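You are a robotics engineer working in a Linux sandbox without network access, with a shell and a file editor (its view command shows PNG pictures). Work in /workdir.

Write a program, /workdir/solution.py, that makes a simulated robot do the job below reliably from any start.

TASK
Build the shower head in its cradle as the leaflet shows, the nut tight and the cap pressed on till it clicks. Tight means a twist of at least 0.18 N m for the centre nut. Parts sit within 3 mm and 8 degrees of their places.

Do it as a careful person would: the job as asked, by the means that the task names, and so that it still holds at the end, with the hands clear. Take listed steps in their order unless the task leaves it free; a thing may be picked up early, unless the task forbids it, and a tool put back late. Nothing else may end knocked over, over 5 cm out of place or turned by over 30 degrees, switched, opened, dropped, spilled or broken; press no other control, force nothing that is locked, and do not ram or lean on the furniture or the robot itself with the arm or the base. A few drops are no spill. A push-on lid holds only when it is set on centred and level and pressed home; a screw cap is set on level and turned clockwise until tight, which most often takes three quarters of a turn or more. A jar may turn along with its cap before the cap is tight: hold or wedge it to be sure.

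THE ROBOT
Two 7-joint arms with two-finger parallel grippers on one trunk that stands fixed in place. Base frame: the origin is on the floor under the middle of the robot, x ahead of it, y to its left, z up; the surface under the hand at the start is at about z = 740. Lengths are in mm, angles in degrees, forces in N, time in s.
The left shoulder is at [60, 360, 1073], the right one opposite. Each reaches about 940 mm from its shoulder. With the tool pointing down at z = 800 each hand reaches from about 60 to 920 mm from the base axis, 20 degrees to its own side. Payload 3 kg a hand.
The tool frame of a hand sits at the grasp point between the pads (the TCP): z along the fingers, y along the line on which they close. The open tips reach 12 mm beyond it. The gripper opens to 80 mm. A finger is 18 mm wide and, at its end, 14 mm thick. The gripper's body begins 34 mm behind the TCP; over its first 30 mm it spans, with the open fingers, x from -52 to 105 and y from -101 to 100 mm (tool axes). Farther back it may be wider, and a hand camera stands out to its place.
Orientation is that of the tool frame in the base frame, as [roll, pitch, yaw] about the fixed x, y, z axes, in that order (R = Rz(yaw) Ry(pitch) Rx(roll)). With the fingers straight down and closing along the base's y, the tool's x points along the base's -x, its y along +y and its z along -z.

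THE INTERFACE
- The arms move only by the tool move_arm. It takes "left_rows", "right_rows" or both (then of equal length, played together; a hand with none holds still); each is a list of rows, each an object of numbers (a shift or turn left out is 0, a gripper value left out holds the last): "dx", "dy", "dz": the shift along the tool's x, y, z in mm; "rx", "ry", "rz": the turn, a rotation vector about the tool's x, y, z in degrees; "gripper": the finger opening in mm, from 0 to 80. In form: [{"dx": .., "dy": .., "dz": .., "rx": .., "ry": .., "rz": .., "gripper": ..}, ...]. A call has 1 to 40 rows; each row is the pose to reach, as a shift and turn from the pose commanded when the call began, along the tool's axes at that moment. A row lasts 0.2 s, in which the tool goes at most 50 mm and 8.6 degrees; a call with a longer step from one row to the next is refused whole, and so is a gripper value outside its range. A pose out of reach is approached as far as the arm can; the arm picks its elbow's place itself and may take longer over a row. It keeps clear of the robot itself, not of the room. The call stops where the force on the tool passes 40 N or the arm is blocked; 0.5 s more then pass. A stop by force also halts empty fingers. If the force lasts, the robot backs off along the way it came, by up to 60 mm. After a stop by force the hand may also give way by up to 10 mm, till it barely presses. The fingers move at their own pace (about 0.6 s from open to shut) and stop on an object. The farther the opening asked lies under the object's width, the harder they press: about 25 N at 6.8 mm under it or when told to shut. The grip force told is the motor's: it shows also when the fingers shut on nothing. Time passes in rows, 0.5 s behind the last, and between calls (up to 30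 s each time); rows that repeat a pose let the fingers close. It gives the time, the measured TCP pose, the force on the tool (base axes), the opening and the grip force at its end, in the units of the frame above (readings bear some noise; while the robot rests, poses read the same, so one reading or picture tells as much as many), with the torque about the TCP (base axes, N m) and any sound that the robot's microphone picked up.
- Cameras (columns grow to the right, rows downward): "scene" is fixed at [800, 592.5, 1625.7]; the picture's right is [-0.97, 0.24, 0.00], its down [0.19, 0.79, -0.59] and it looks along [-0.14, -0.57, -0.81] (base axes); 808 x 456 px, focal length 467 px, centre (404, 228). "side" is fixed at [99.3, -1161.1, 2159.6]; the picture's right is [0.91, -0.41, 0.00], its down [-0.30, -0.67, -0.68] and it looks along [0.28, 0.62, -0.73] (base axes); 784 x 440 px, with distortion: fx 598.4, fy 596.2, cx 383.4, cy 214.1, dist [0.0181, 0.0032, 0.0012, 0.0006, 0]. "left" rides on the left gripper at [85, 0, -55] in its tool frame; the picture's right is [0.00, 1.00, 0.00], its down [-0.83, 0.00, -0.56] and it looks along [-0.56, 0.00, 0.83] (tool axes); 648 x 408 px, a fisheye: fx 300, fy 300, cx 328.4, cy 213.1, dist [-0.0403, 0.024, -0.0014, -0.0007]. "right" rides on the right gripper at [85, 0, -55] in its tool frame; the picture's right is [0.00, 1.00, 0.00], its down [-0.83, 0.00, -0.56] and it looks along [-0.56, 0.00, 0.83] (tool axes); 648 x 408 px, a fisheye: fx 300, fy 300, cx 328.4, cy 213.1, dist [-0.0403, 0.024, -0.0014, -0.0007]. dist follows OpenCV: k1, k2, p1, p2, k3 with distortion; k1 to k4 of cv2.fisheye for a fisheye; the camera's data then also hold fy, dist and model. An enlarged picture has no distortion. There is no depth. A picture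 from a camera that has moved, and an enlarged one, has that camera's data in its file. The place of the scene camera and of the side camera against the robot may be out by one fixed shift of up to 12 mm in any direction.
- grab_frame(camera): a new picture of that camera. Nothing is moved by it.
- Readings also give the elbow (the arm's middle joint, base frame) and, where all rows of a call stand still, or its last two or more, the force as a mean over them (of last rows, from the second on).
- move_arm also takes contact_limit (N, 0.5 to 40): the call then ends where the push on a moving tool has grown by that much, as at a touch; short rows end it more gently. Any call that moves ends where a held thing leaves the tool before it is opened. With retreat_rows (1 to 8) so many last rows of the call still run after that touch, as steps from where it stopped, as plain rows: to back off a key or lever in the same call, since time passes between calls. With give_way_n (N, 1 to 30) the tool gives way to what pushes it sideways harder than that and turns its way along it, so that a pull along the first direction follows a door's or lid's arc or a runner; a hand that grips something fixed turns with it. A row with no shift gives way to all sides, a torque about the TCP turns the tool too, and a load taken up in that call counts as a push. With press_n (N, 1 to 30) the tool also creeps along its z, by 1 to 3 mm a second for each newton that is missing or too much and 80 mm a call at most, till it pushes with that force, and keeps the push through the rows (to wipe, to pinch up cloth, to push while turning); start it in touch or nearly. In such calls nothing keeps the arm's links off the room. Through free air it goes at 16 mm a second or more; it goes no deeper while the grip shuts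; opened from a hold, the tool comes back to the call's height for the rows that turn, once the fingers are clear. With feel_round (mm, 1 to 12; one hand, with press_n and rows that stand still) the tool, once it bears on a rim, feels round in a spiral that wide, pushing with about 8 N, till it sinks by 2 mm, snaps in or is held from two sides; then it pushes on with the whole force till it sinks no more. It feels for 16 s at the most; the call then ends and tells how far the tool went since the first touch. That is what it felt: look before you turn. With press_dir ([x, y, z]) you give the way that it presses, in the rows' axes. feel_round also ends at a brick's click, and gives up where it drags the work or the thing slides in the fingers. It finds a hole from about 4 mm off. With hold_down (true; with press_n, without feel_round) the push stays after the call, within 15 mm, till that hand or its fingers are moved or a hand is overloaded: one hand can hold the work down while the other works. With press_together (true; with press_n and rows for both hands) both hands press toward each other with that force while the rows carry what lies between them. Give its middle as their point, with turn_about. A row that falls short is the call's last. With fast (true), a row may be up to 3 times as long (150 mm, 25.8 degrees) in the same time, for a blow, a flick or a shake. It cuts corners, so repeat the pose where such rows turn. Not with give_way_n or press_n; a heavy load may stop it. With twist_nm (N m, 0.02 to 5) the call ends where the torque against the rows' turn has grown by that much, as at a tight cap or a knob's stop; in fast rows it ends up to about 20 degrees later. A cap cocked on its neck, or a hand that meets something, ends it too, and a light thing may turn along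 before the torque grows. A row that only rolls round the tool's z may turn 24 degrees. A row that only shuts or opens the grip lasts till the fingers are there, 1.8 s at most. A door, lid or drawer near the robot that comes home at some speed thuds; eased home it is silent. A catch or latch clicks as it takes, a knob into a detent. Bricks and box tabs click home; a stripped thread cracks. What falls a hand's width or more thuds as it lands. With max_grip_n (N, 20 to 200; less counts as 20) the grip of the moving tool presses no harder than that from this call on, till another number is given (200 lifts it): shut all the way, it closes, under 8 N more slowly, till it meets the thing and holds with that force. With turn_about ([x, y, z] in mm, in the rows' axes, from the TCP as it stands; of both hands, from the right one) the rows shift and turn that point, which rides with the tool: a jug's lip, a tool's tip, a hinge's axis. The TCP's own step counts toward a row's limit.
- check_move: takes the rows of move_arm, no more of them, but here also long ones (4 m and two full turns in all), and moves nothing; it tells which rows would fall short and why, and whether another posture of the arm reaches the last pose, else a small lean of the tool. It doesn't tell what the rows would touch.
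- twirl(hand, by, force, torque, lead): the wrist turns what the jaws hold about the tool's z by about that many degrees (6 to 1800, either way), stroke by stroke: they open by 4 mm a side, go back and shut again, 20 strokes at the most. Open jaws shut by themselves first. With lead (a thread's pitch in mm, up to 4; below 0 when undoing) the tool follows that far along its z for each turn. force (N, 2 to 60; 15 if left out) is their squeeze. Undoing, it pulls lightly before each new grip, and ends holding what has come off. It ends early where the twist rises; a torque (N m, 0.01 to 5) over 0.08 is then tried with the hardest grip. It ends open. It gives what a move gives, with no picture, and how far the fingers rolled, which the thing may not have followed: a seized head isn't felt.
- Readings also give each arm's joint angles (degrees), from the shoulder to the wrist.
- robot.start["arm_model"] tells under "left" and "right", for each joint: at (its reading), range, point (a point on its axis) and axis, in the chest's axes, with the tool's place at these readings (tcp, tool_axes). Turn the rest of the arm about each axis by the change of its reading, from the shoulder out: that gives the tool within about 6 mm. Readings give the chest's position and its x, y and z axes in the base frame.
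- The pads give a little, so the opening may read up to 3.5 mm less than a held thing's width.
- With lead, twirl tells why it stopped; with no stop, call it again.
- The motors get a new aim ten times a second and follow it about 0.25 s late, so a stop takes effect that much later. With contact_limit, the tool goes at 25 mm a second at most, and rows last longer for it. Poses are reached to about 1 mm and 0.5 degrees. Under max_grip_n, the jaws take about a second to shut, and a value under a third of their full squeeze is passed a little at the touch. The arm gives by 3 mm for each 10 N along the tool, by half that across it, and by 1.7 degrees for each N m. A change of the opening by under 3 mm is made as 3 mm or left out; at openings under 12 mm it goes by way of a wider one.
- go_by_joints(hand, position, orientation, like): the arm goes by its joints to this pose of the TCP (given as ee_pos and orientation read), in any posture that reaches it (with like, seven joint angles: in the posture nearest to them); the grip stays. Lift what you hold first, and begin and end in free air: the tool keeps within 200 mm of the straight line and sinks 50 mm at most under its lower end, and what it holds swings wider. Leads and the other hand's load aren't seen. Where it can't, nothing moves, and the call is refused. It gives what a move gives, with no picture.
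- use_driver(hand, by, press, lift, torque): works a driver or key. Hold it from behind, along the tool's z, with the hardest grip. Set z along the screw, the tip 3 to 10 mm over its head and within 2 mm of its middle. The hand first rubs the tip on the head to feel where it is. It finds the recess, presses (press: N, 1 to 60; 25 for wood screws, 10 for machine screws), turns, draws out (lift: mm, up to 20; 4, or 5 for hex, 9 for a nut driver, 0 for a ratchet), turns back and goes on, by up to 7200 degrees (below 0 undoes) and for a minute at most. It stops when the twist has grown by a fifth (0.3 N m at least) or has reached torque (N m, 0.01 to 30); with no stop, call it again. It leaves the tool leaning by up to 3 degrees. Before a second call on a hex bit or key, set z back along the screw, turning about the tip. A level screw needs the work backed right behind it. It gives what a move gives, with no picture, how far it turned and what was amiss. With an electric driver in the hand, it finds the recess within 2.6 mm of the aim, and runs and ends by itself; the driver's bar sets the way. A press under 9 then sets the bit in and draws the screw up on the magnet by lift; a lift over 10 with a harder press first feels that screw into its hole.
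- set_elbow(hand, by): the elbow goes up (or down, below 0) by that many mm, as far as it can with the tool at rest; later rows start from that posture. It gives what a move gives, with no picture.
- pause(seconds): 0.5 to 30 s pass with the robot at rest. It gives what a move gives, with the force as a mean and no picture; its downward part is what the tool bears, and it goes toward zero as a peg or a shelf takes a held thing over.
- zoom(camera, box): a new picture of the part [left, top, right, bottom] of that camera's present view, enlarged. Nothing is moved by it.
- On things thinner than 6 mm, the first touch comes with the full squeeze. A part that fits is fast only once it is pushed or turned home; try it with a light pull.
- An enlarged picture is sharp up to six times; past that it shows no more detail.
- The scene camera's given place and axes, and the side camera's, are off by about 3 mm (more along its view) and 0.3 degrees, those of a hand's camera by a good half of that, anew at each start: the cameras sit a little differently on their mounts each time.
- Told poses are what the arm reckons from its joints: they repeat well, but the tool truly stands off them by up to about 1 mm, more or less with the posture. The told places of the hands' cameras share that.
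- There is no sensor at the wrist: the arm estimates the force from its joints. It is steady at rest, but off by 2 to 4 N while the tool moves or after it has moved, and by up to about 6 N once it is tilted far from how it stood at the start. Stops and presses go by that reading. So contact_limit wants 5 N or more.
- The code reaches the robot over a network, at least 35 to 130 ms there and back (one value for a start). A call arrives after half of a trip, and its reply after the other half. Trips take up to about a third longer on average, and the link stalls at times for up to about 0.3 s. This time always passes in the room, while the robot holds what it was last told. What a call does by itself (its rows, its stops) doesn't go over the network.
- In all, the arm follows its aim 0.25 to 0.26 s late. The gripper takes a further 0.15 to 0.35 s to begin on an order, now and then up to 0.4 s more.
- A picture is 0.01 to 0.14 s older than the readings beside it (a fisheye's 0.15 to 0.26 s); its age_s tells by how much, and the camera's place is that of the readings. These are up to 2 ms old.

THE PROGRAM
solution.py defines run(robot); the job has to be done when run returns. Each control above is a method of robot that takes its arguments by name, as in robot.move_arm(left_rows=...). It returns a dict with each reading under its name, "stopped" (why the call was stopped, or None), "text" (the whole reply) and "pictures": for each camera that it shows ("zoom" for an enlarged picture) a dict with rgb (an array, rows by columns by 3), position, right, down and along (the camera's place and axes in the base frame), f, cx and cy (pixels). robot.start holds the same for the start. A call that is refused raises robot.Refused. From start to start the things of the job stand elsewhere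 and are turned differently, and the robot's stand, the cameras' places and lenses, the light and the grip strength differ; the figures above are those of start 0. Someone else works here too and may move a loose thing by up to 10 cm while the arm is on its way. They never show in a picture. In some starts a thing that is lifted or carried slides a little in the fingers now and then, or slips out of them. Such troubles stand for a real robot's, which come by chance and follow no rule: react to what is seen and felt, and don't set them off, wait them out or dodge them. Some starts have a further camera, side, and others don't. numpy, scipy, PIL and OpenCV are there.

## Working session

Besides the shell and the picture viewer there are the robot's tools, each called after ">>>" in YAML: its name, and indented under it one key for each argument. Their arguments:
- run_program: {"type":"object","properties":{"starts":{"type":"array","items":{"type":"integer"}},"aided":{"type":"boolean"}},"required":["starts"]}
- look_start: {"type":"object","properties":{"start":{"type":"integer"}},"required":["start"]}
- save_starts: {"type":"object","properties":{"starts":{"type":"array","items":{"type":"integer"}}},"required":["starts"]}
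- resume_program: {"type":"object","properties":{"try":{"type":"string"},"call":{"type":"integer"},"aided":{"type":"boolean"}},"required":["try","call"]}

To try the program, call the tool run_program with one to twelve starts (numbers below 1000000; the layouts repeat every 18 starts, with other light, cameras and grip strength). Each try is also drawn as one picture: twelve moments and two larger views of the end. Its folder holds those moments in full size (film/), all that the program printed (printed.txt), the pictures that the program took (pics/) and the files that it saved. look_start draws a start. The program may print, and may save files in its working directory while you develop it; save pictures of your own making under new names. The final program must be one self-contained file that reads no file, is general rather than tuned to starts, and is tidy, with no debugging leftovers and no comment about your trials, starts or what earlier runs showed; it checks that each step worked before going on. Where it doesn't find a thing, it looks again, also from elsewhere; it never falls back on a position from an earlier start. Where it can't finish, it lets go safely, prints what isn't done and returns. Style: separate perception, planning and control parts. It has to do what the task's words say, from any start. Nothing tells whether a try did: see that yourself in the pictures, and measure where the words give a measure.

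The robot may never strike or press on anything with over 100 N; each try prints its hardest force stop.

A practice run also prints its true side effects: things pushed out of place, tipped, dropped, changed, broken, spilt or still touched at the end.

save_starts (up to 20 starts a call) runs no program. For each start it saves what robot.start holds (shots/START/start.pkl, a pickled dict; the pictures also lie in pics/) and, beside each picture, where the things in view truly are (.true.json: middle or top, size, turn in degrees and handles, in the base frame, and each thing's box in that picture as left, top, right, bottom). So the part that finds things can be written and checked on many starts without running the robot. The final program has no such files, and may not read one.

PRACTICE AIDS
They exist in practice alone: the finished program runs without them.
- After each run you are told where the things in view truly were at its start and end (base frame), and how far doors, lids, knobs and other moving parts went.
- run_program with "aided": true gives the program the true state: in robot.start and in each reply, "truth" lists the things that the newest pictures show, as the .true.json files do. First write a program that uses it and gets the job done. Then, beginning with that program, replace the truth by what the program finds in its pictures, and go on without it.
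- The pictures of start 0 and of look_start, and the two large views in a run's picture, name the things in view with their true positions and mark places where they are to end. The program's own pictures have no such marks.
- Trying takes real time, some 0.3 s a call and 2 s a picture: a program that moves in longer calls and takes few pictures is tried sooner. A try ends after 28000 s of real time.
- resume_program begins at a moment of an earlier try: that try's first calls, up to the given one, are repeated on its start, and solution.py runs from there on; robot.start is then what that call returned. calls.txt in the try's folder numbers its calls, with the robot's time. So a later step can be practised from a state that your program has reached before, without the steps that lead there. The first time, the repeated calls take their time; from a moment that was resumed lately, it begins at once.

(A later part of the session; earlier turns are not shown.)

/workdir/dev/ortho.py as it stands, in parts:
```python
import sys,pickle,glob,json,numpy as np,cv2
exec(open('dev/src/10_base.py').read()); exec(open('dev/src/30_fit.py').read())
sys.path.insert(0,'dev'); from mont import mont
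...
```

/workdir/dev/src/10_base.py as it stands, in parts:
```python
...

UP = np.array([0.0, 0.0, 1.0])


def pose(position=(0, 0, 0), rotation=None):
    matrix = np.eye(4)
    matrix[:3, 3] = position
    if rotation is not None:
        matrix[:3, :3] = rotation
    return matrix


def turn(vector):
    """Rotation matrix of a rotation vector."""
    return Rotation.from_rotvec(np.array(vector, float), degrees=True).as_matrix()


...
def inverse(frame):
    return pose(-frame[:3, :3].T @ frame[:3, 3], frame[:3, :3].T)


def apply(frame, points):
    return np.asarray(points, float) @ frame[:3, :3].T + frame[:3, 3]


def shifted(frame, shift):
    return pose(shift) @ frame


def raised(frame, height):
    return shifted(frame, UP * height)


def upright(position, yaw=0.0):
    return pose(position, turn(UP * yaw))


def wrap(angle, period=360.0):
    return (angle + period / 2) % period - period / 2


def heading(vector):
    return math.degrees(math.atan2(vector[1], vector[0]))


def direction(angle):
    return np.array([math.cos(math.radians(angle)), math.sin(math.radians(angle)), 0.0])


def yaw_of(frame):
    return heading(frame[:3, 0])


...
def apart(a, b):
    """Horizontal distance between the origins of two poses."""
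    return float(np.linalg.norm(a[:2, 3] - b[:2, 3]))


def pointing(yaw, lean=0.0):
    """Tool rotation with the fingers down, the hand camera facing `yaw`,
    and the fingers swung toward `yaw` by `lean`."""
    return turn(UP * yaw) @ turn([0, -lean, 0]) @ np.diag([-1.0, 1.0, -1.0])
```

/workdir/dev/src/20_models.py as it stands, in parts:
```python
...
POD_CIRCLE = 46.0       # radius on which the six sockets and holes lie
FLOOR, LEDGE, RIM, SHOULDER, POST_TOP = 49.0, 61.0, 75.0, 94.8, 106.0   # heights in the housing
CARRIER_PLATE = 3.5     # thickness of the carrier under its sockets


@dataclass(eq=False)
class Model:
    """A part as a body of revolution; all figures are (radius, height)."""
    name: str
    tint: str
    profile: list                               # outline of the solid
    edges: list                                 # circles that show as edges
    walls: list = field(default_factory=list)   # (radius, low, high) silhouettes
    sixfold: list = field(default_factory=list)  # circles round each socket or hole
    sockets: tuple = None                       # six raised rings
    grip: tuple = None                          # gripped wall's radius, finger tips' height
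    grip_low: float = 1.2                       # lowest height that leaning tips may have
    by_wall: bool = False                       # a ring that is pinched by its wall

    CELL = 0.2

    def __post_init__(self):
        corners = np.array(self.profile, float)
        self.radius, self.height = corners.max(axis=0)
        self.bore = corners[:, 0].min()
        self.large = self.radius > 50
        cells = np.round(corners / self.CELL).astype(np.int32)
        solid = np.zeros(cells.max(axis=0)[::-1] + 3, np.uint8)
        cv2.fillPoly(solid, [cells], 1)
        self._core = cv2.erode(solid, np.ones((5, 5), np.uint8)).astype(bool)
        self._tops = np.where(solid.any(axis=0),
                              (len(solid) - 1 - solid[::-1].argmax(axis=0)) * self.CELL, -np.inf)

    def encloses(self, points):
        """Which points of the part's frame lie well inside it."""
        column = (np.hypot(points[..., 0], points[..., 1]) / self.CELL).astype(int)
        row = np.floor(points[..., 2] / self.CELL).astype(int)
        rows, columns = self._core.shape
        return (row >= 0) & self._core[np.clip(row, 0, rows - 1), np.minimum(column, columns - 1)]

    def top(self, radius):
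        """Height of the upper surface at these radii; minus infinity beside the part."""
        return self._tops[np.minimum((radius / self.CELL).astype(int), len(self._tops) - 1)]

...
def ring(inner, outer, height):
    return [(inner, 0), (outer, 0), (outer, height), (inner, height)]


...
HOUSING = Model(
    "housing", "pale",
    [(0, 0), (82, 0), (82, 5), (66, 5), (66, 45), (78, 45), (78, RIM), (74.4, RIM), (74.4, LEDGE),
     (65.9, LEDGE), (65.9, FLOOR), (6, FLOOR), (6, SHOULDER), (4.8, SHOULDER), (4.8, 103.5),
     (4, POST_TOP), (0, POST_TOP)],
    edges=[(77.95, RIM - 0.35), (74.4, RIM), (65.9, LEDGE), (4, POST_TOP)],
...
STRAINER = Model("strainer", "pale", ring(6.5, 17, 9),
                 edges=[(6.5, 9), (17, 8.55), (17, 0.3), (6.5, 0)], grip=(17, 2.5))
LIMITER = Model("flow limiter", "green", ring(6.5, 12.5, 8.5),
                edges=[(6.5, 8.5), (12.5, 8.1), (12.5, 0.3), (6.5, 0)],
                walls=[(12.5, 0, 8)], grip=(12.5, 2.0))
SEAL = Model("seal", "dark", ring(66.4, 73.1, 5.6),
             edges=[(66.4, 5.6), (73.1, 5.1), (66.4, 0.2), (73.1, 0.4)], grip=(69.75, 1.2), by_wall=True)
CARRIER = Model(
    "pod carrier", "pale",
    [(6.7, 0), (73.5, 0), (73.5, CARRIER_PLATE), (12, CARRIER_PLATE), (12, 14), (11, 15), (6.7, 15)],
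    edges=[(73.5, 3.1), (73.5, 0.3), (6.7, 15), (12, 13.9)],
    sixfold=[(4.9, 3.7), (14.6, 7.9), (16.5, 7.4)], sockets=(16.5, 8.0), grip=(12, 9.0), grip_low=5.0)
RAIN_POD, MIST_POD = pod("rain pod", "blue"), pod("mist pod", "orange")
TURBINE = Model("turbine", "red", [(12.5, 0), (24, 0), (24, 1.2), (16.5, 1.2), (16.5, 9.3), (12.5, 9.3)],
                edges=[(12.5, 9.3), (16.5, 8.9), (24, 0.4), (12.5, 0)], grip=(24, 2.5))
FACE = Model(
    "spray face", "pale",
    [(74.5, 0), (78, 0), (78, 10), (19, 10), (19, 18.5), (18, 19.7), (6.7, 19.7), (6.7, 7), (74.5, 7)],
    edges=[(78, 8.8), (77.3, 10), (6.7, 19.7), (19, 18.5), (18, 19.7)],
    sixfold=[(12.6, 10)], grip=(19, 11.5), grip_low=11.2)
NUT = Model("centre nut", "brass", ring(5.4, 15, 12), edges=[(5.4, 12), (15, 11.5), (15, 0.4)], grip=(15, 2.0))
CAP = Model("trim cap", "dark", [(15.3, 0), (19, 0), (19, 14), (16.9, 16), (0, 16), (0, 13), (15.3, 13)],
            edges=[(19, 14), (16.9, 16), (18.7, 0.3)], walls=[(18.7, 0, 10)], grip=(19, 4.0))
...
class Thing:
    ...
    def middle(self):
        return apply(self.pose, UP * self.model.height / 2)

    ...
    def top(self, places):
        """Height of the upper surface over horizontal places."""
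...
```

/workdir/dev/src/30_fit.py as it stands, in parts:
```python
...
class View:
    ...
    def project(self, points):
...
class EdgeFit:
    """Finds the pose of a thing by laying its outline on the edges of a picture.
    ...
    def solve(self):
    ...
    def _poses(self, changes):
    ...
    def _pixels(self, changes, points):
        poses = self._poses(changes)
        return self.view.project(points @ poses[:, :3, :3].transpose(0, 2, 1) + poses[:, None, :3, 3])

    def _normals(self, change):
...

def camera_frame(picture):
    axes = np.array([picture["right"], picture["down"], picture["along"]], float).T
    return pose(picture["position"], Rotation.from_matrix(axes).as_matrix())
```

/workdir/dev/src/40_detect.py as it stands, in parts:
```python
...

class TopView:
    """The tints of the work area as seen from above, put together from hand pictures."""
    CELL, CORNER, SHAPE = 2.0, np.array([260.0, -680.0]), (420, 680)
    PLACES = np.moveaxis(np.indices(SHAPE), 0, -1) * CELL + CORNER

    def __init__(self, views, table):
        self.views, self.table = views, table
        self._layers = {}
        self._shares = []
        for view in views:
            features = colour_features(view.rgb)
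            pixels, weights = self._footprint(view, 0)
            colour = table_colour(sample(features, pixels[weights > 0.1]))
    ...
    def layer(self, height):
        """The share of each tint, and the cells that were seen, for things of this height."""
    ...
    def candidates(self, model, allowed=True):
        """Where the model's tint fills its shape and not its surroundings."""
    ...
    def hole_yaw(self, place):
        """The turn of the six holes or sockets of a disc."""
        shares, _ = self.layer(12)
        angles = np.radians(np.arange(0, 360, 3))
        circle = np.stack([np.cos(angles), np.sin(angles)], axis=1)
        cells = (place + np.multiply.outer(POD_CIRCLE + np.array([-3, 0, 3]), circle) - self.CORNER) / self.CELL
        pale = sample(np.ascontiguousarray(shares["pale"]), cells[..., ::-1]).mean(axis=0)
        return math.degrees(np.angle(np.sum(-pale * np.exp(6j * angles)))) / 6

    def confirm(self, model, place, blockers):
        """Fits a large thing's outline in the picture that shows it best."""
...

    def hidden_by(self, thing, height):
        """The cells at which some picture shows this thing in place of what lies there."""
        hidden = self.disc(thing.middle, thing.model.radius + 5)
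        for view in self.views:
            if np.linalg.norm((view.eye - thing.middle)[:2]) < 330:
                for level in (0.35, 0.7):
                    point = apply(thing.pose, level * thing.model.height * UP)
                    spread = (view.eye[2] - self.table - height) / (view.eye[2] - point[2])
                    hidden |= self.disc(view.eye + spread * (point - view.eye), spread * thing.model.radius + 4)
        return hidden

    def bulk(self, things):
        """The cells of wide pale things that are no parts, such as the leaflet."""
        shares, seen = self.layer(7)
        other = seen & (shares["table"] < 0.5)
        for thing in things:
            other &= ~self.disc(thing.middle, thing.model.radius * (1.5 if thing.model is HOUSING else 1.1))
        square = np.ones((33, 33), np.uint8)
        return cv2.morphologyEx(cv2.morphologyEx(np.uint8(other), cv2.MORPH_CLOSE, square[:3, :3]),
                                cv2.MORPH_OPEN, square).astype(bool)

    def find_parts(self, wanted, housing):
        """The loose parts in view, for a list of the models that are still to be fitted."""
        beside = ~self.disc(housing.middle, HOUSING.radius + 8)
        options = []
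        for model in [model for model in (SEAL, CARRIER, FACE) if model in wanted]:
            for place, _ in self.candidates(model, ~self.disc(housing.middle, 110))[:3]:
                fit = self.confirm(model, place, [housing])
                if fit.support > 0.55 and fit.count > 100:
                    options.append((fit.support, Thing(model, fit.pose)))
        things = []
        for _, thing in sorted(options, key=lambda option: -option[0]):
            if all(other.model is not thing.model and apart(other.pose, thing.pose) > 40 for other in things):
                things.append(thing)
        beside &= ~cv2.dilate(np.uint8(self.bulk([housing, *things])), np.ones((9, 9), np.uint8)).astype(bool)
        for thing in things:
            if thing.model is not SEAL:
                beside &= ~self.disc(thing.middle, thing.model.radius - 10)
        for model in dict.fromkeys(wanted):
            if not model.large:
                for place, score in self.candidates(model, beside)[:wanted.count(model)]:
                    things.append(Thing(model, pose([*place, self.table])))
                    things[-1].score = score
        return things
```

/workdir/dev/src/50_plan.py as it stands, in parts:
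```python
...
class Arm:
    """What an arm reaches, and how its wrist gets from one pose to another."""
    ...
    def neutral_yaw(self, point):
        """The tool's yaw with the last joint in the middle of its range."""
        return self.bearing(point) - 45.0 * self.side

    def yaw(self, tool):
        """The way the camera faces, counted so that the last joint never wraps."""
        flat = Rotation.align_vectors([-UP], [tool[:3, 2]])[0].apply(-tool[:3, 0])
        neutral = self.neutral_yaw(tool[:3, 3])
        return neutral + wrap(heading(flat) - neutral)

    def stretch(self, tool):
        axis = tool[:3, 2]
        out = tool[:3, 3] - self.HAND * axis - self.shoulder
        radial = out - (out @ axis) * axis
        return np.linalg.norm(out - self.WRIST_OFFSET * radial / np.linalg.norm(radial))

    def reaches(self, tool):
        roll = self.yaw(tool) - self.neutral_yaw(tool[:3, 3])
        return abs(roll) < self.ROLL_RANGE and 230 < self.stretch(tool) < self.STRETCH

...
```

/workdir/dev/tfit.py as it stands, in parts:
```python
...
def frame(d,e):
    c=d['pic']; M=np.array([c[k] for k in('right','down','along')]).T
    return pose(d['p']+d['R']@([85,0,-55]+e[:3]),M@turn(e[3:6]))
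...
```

```bash
cd /workdir && mkdir -p dev/old && cp -r dev/src dev/old/src_ctx1 && python3 - <<'E'
import re
p='dev/src/20_models.py'; s=open(p).read()
s=s.replace('''    by_wall: bool = False                       # a ring that is pinched by its wall
''','''    by_wall: bool = False                       # a ring that is pinched by its wall
    hull: list = None                           # outline round blades that one sees through
''')
s=s.replace('''        self.large = self.radius > 50
        cells = np.round(corners / self.CELL).astype(np.int32)
        solid = np.zeros(cells.max(axis=0)[::-1] + 3, np.uint8)
        cv2.fillPoly(solid, [cells], 1)
        self._core = cv2.erode(solid, np.ones((5, 5), np.uint8)).astype(bool)
        self._tops = np.where(solid.any(axis=0),
                              (len(solid) - 1 - solid[::-1].argmax(axis=0)) * self.CELL, -np.inf)
''','''        self.large = self.radius > 50
        self._core = cv2.erode(self._section(self.profile), np.ones((5, 5), np.uint8)).astype(bool)
        solid = self._section(self.hull or self.profile)
        self._tops = np.where(solid.any(axis=0),
                              (len(solid) - 1 - solid[::-1].argmax(axis=0)) * self.CELL, -np.inf)

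    def _section(self, corners):
        cells = np.round(np.array(corners) / self.CELL).astype(np.int32)
        return cv2.fillPoly(np.zeros(cells.max(axis=0)[::-1] + 3, np.uint8), [cells], 1)

    @property
    def width(self):
        """What lies between the fingers."""
        return self.radius - self.bore if self.by_wall else 2 * self.grip[0]
''')
s=s.replace("grip=(69.75, 1.2), by_wall=True","grip=(69.75, 1.6), by_wall=True")
s=s.replace("(12.5, 0)], grip=(24, 2.5))","(12.5, 0)], grip=(24, 2.5),\n                hull=ring(12.5, 24, 9.3))")
s=s.replace('''@dataclass(eq=False)
class Thing:''','''@dataclass(eq=False)
class Step:
    """One step of the leaflet."""
    model: Model
    seat: float             # height of the part's place
    guide: float            # height from which it has to be centred
    drop: float = 0.0       # how far over its place the fingers may let it go
    proud: float = 0.0      # how far over its place it rests until it is screwed or pressed on
    socket: float = None    # bearing of its socket on the carrier


CARRIER_SEAT = LEDGE + SEAL.height
DECK = CARRIER_SEAT + CARRIER_PLATE
STEPS = [
    Step(STRAINER, FLOOR, SHOULDER, drop=16),
    Step(LIMITER, FLOOR + STRAINER.height, SHOULDER, drop=9),
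    Step(SEAL, LEDGE, RIM, drop=14),
    Step(CARRIER, CARRIER_SEAT, SHOULDER, drop=5),
    *[Step(RAIN_POD, DECK, DECK + 4.5, drop=1.5, socket=angle) for angle in (60, 180, 300)],
    *[Step(MIST_POD, DECK, DECK + 4.5, drop=1.5, socket=angle) for angle in (0, 120, 240)],
    Step(TURBINE, DECK, CARRIER_SEAT + CARRIER.height, drop=10),
    Step(FACE, RIM, SHOULDER - 7, drop=6),
    Step(NUT, SHOULDER, POST_TOP, proud=9.2),
    Step(CAP, SHOULDER, SHOULDER + NUT.height, proud=2),
]
THREAD_PITCH = 1.5


@dataclass(eq=False)
class Thing:''')
open(p,'w').write(s)

p='dev/src/10_base.py'; s=open(p).read()
s=s.replace('''def apply(frame, points):
    return np.asarray(points, float) @ frame[:3, :3].T + frame[:3, 3]
''','''def apply(frame, points):
    return np.asarray(points, float) @ frame[:3, :3].T + frame[:3, 3]


def apply_each(frames, points):
    frames = np.asarray(frames)
    return points @ frames[:, :3, :3].transpose(0, 2, 1) + frames[:, None, :3, 3]
''')
s=s.replace('''UP = np.array([0.0, 0.0, 1.0])
''','''UP = np.array([0.0, 0.0, 1.0])
AREA_CORNER, AREA_SIZE = np.array([220, -720]), np.array([940, 1440])    # what the maps cover
''')
s=s.replace('''def wrap(''','''def turned(frame, angle):
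    """A pose turned about its own z."""
    return frame @ upright((0, 0, 0), angle)


def wrap(''')
open(p,'w').write(s)

p='dev/src/30_fit.py'; s=open(p).read()
s=s.replace('''        poses = self._poses(changes)
        return self.view.project(points @ poses[:, :3, :3].transpose(0, 2, 1) + poses[:, None, :3, 3])
''','''        return self.view.project(apply_each(self._poses(changes), points))
''')
s=s.replace('''def camera_frame(''','''def best_fit(view, thing, spreads, blockers=(), axes=np.eye(3)):
    """Tries ever wider doubts about a guess until the outline fits well."""
    best = None
    for spread in spreads:
        fit = EdgeFit(view, thing, spread, blockers, axes).solve()
        if best is None or fit.support > best.support + 0.06:
            best = fit
        if best.support > 0.8:
            break
    return best


def camera_frame(''')
open(p,'w').write(s)

p='dev/src/40_detect.py'; s=open(p).read()
s=s.replace('''    CELL, CORNER, SHAPE = 2.0, np.array([260.0, -680.0]), (420, 680)
    PLACES = np.moveaxis(np.indices(SHAPE), 0, -1) * CELL + CORNER
''','''    CELL = 2
    SHAPE = tuple(AREA_SIZE // CELL)
    PLACES = np.moveaxis(np.indices(SHAPE, float), 0, -1) * CELL + AREA_CORNER
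''').replace('self.CORNER','AREA_CORNER')
a=s.index('    def hidden_by'); s=s[:a]+'''    def bulk(self, things):
        """The cells that are neither table nor these things: the leaflet, the floor, the unseen."""
        shares, seen = self.layer(7)
        other = ~seen | (shares["table"] < 0.5)
        for thing in things:
            other &= ~self.disc(thing.middle, thing.model.radius * (1.5 if thing.model is HOUSING else 1.1))
        return opened(~opened(~other, 5), 33)

    def backdrop(self, things):
        """The cells from which on something tall, such as the leaflet, rises behind the table top."""
        bulk = self.bulk(things)
        foot = bulk & self.layer(7)[1] & np.maximum.accumulate(~bulk, axis=0)
        return np.maximum.accumulate(opened(foot, 5), axis=0)

    def find_parts(self, wanted, housing):
        """The loose parts in view, for a list of the models that are still to be fitted."""
        options = []
        for model in [model for model in (SEAL, CARRIER, FACE) if model in wanted]:
            for place, _ in self.candidates(model, ~self.disc(housing.middle, 110))[:3]:
                fit = self.confirm(model, place, [housing])
                if fit.support > 0.55 and fit.count > 100:
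                    options.append((fit.support, Thing(model, fit.pose)))
        things = []
        for _, thing in sorted(options, key=lambda option: -option[0]):
            if all(other.model is not thing.model and apart(other.pose, thing.pose) > 40 for other in things):
                things.append(thing)
        known = [housing, *things]
        allowed = ~widened(self.bulk(known) | self.backdrop(known), 9)
        allowed &= ~self.disc(housing.middle, HOUSING.radius + 8)
        for thing in things:
            if thing.model is not SEAL:
                allowed &= ~self.disc(thing.middle, thing.model.radius - 10)
        for model in dict.fromkeys(wanted):
            if not model.large:
                places = self.candidates(model, allowed)[:wanted.count(model)]
                things += [Thing(model, pose([*place, self.table])) for place, _ in places]
        return things

    def fixtures(self, things):
        """Heights over the table of what stands there besides these things."""
        shares, seen = self.layer(REST_HEIGHT)
        wood = seen & (shares["wood"] + shares["brass"] + shares["orange"] > 0.4)
        for thing in things:
            if thing.model is HOUSING or not thing.model.large:
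                wood &= ~self.disc(thing.middle, thing.model.radius + 2)
        backdrop = self.backdrop([thing for thing in things if thing.model.large])
        slope = np.minimum(LEAFLET_SLOPE * self.CELL * np.cumsum(backdrop, axis=0), LEAFLET_HEIGHT)
        return np.maximum(REST_HEIGHT * opened(wood, 3), ndimage.maximum_filter(slope, 7))

    def room(self):
        """For each cell, how far the bare table top reaches round it."""
        shares, seen = self.layer(7)
        return self.CELL * ndimage.distance_transform_edt(seen & ~opened(shares["table"] < 0.5, 3))
'''
s=s.replace('''class TopView:''','''def widened(mask, size):
    return ndimage.maximum_filter(mask, size)


def opened(mask, size):
    """The mask without what is narrower than `size` cells."""
    return widened(ndimage.minimum_filter(mask, size), size)


class TopView:''')
open(p,'w').write(s)
p='dev/src/20_models.py'; s=open(p).read()
s=s.replace('''CARRIER_PLATE = 3.5     # thickness of the carrier under its sockets
''','''CARRIER_PLATE = 3.5     # thickness of the carrier under its sockets
TABLE_GUESS = 740.0     # until the cameras have measured it
REST_HEIGHT = 10        # the wooden rests
LEAFLET_SLOPE, LEAFLET_HEIGHT = 2.0, 275.0
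''')
open(p,'w').write(s)
E
cat > dev/src/55_grasp.py <<'E'


def box_points(x, y, z, spacing):
    """Points on the faces of a box."""
    axes = [np.linspace(low, high, math.ceil((high - low) / spacing) + 1) for low, high in (x, y, z)]
    points = np.stack(np.meshgrid(*axes, indexing="ij"), axis=-1)
    on_face = np.ones(points.shape[:3], bool)
    on_face[1:-1, 1:-1, 1:-1] = False
    return points[on_face]


HAND_BODY = np.vstack([
    box_points((-28, 28), (-102, 102), (-110, -34), 7),     # palm
    box_points((-52, -28), (-18, 18), (-82, -42), 7),       # cable box
    box_points((74, 116), (-17, 17), (-86, -46), 7),        # camera
    box_points((30, 74), (-6, 6), (-96, -70), 7),           # camera strut
    box_points((-55, 55), (-90, 90), (-230, -110), 20)])    # wrist


def hand_points(closed, opened):
    """Points of the hand, with the fingers on their way between two openings."""
    finger = np.vstack([box_points((-9, 9), (closed / 2, opened / 2 + 14), (-8, 12), 2.5),
                        box_points((-10, 10), (closed / 2 + 6, opened / 2 + 21), (-17, -8), 4),
                        box_points((-11, 11), (closed / 2 + 12, opened / 2 + 28), (-34, -17), 4)])
    return np.vstack([HAND_BODY, finger, finger * [1, -1, 1]])


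def load_points(load):
    radius = load.model.radius
    return apply(load.pose, [share * radius * direction(angle)
                             for share in (0.3, 0.65, 1.0) for angle in range(0, 360, 10)])


class Terrain:
    """Heights of all that stands on the table, on a millimetre grid."""
    MARGINS = (2, 3, 5, 8, 12)

    def __init__(self, table, fixtures, things):
        self.table = table
        fine = np.kron(fixtures, np.ones((TopView.CELL, TopView.CELL)))
        self.heights = np.where(fine > 0, table + fine, 0).astype(np.float32)
        self._widened = {}
        for thing in things:
            low = np.clip(np.floor(thing.middle[:2] - thing.model.radius - AREA_CORNER) - 2, 0, AREA_SIZE)
            high = np.clip(low + 2 * thing.model.radius + 6, 0, AREA_SIZE)
            window = tuple(slice(int(first), int(last)) for first, last in zip(low, high))
            places = np.moveaxis(np.mgrid[window], 0, -1) + AREA_CORNER
            self.heights[window] = np.maximum(self.heights[window], thing.top(places))

    def overlap(self, points, margin):
        """How far each set of points (the last axes) has to rise to be over all within the margin."""
        if margin not in self._widened:
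            disc = cv2.getStructuringElement(cv2.MORPH_ELLIPSE, (2 * margin + 1,) * 2)
            self._widened[margin] = np.maximum(cv2.dilate(self.heights, disc), self.table)
        cells = np.clip(np.round(points[..., :2]).astype(int) - AREA_CORNER, 0, AREA_SIZE - 1)
        return np.max(self._widened[margin][cells[..., 0], cells[..., 1]] - points[..., 2], axis=-1)

    def clearance(self, points):
        """The widest margin by which each set of points clears everything."""
        clear = np.zeros(points.shape[:-2])
        for margin in self.MARGINS:
            clear[self.overlap(points, margin) < -0.8] = margin
        return clear


class World:
    """What is known of the housing, of the parts in it and of the table round it."""

    def __init__(self, housing):
        self.housing = housing
        self.table = housing.pose[2, 3]
        self.fitted, self.loose = [], []
        self.fixtures = self.room = np.zeros(TopView.SHAPE)

    def update(self, top_view):
        wanted = [step.model for step in STEPS[len(self.fitted):]]
        self.loose = top_view.find_parts(wanted, self.housing)
        self.fixtures = top_view.fixtures([self.housing, *self.loose])
        self.room = top_view.room()

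    def things(self, without=()):
        return [thing for thing in (self.housing, *self.fitted, *self.loose) if thing not in without]

    def terrain(self, without=()):
        return Terrain(self.table, self.fixtures, self.things(without))

    def part(self, model):
        return next((thing for thing in self.fitted if thing.model is model), None)

    def move_housing(self, place):
        shift = np.append(place[:2] - self.housing.pose[:2, 3], 0)
        for thing in (self.housing, *self.fitted):
            thing.pose = shifted(thing.pose, shift)

    def seat(self, step):
        """The pose in which a step's part is to end; the leaflet's top is the base's x."""
        carrier = self.part(CARRIER)
        yaw = wrap(yaw_of(carrier.pose), 60) if carrier else 0.0
        if step.socket is None:
            return upright(self.housing.pose[:3, 3] + step.seat * UP, yaw)
        place = carrier.pose[:3, 3] + POD_CIRCLE * direction(yaw + step.socket)
        return pose([*place[:2], self.table + step.seat])

    def covering(self, part):
        """The loose things that lie over a part."""
        model = part.model
        places = np.array([part.middle[:2] + radius * direction(angle)[:2] for angle in range(0, 360, 5)
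                           for radius in np.linspace(model.bore + 0.5, model.radius - 0.5, 8)])
        own = part.top(places)
        return [other for other in self.loose
                if other is not part and (other.model.large or other.pose[2, 3] > self.table + 3)
                and np.any((other.top(places) > own) & np.isfinite(own) & (other.middle[2] > part.middle[2] - 3))]


@dataclass
class Grasp:
    part: Thing
    arm: Arm
    local: np.ndarray   # the tool's pose in the part's frame
    opening: float
    cost: float

    @property
    def tool(self):
        return self.part.pose @ self.local


@dataclass
class Release:
    yaw: float          # turn of the part against its seat
    drop: float         # height over the seat at which the fingers let go
    cost: float


LEANS = (0, 8, -8, 15, -15, 22, -22, -30, -38)
SLACK, LEAST_SLACK = 10.0, 6.0      # how much wider than a part the fingers open
POISE = POST_TOP + 7                # height from which a part is lowered into the housing


def grip_pose(model, yaw, lean, side=1):
    """The tool's pose, in the part's frame, with the pads on the gripped wall."""
    radius, tips = model.grip
    cos, sin = math.cos(math.radians(lean)), abs(math.sin(math.radians(lean)))
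    tips = max(tips - (9 * cos - 4 * sin) * sin / cos, model.grip_low)
    pads = np.array([0, side * radius * model.by_wall, tips + 4 * cos + 9 * sin])
    rotation = pointing(0, lean)
    return upright((0, 0, 0), yaw) @ pose(pads - 8 * rotation[:, 2], rotation)


def plan_release(arm, load, seat, terrain, most_drop, yaws=None):
    """How to turn a held part on its seat so that the fingers have room; None if they haven't."""
    if yaws is None:
        yaws = range(0, 360, 60 if load.model.sixfold else 6)
    options = [(yaw, turned(seat, yaw) @ inverse(load.pose)) for yaw in yaws]
    options = [(yaw, tool) for yaw, tool in options if arm.reaches(tool) and arm.reaches(raised(tool, 60))]
    if not options:
        return None
    width = load.model.width
    points = apply_each([tool for _, tool in options], hand_points(width, width + SLACK))
    drops, wary_drops = (np.maximum(terrain.overlap(points, margin) + 0.6, 0) for margin in (1, 3))
    plans = [Release(yaw, drop, drop + 0.2 * min(wary, 10) + 0.01 * abs(arm.roll(tool)))
             for (yaw, tool), drop, wary in zip(options, drops, wary_drops) if drop <= most_drop]
    return min(plans, key=lambda plan: plan.cost, default=None)


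def grasp_options(arm, part, terrain):
    """All grasps of a part that an arm reaches without touching anything else."""
    model = part.model
    for lean in LEANS:
        poses = [grip_pose(model, yaw, lean, side) for yaw in range(0, 360, 6)
                 for side in ((1, -1) if model.by_wall else (1,))]
        poses = [local for local in poses if arm.reaches(part.pose @ local)]
        for slack in (SLACK, LEAST_SLACK) if poses else ():
            points = apply_each(part.pose @ np.array(poses), hand_points(model.width, model.width + slack))
            for local, clear in zip(poses, terrain.clearance(points)):
                if clear:
                    tool = part.pose @ local
                    cost = (0.4 * abs(lean) + 30 / clear + (SLACK - slack) + 0.015 * abs(arm.roll(tool))
                            + 0.01 * arm.stretch(tool) - 0.02 * arm.side * tool[1, 3])
                    yield Grasp(part, arm, local, model.width + slack, cost)


def plan_grasp(arms, part, world, step=None, without=()):
    """The best grasp of a part; with a step, one from which it can be fitted."""
    terrain = world.terrain(without=[part, *without])
    options = sorted((grasp for arm in arms for grasp in grasp_options(arm, part, terrain)),
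                     key=lambda grasp: grasp.cost)
    if step is None:
        return options[0] if options else None
    best, least, releases = None, np.inf, {}
    for grasp in options:
        if grasp.cost >= least:
            break
        load = Thing(part.model, inverse(grasp.local))
        if part.model is NUT and abs(load.pose[2, 2]) < 0.999:      # the wrist has to turn it
            continue
        spin = round(yaw_of(grasp.local)) % 60 if part.model.sixfold else 0
        key = (grasp.arm, spin, *np.round(load.pose[:3, 3]))
        if key not in releases:
            releases[key] = plan_release(grasp.arm, load, world.seat(step), terrain, step.drop)
        if releases[key] and grasp.cost + releases[key].cost < least:
            best, least = grasp, grasp.cost + releases[key].cost
    return best


def plan_parking(arm, load, here, world):
    """A bare spot of the table to put a held part on, as its pose there."""
    room = world.room.copy()
    for thing in world.things():
        distance = np.linalg.norm(TopView.PLACES - thing.middle[:2], axis=-1)
        room = np.minimum(room, distance - thing.model.radius - 50 * (thing.model is HOUSING))
    easy = arm.shoulder[:2] + [480, 0]
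    costs = (0.3 * np.linalg.norm(TopView.PLACES - here[:2], axis=-1) + np.linalg.norm(TopView.PLACES - easy, axis=-1)
             - 8 * np.minimum(room - load.model.radius, 50))
    costs[room < load.model.radius + 12] = np.inf
    terrain = world.terrain()
    for _ in range(12):
        if not np.isfinite(costs.min()):
            break
        place = TopView.PLACES[np.unravel_index(costs.argmin(), costs.shape)]
        seat = pose([*place, world.table])
        release = plan_release(arm, load, seat, terrain, 3)
        if release:
            return raised(turned(seat, release.yaw), release.drop)
        costs[np.linalg.norm(TopView.PLACES - place, axis=-1) < 40] = np.inf
    return None


def plan_route(arm, start, goal, terrain, points, headroom):
    """Waypoints that take these points of the hand over everything: up first, down last."""
    line = np.array([start, *arm.line(start, goal, 20, 8)])
    places = apply_each(line, points)
    rise = np.maximum(terrain.overlap(places, 14) + 12, terrain.table + headroom - places[..., 2].min(axis=1))
    heights = np.maximum(ndimage.maximum_filter1d(line[:, 2, 3] + rise, 5), line[:, 2, 3])
    line[:, 2, 3] = np.minimum(np.maximum.accumulate(heights), np.maximum.accumulate(heights[::-1])[::-1])
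    return [line[0], line[0], *line[1:], line[-1], goal]


def plan_holding(arm, world):
    """The pose in which shut fingers press on the face's rim from the side; and their heading."""
    terrain = world.terrain(without=[world.housing, *world.fitted])
    for yaw in -arm.side * np.array([70, 60, 80, 50, 90]):
        rotation = pointing(yaw, 58)
        rim = world.housing.pose[:3, 3] + (RIM + 10) * UP - 70 * direction(yaw)
        tool = pose(rim - rotation @ [9, 0, 12], rotation)
        if arm.reaches(tool) and terrain.overlap(apply(tool, HAND_BODY), 12) < -4:
            return tool, yaw
    return None
E
python3 - <<'E'
p='/workdir/dev/src/50_plan.py'; s=open(p).read()
s=s.replace('''        flat = Rotation.align_vectors([-UP], [tool[:3, 2]])[0].apply(-tool[:3, 0])
        neutral = self.neutral_yaw(tool[:3, 3])
        return neutral + wrap(heading(flat) - neutral)
''','''        return self.neutral_yaw(tool[:3, 3]) + self.roll(tool)

    def roll(self, tool):
        """How far the last joint is from the middle of its range."""
        across, along = tool[:3, 0], tool[:3, 2]
        facing = along * across[2] / (along[2] - 1) - across
        return wrap(heading(facing) - self.neutral_yaw(tool[:3, 3]))
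''')
s=s.replace('''        roll = self.yaw(tool) - self.neutral_yaw(tool[:3, 3])
        return abs(roll) < self.ROLL_RANGE and''','''        return abs(self.roll(tool)) < self.ROLL_RANGE and''')
open(p,'w').write(s)
import glob
for f in sorted(glob.glob('/workdir/dev/src/[1-5]*.py')): exec(open(f).read())
a=Arm(np.array([60,360,1073.]))
for k in range(5):
    T=pose([600,0,800],turn(np.random.randn(3)*20)@pointing(np.random.rand()*360))
    print(wrap(a.yaw(T)-heading(Rotation.align_vectors([-UP], [T[:3, 2]])[0].apply(-T[:3, 0]))))
E
```

```text
0.0
0.0
0.0
0.0
0.0
```

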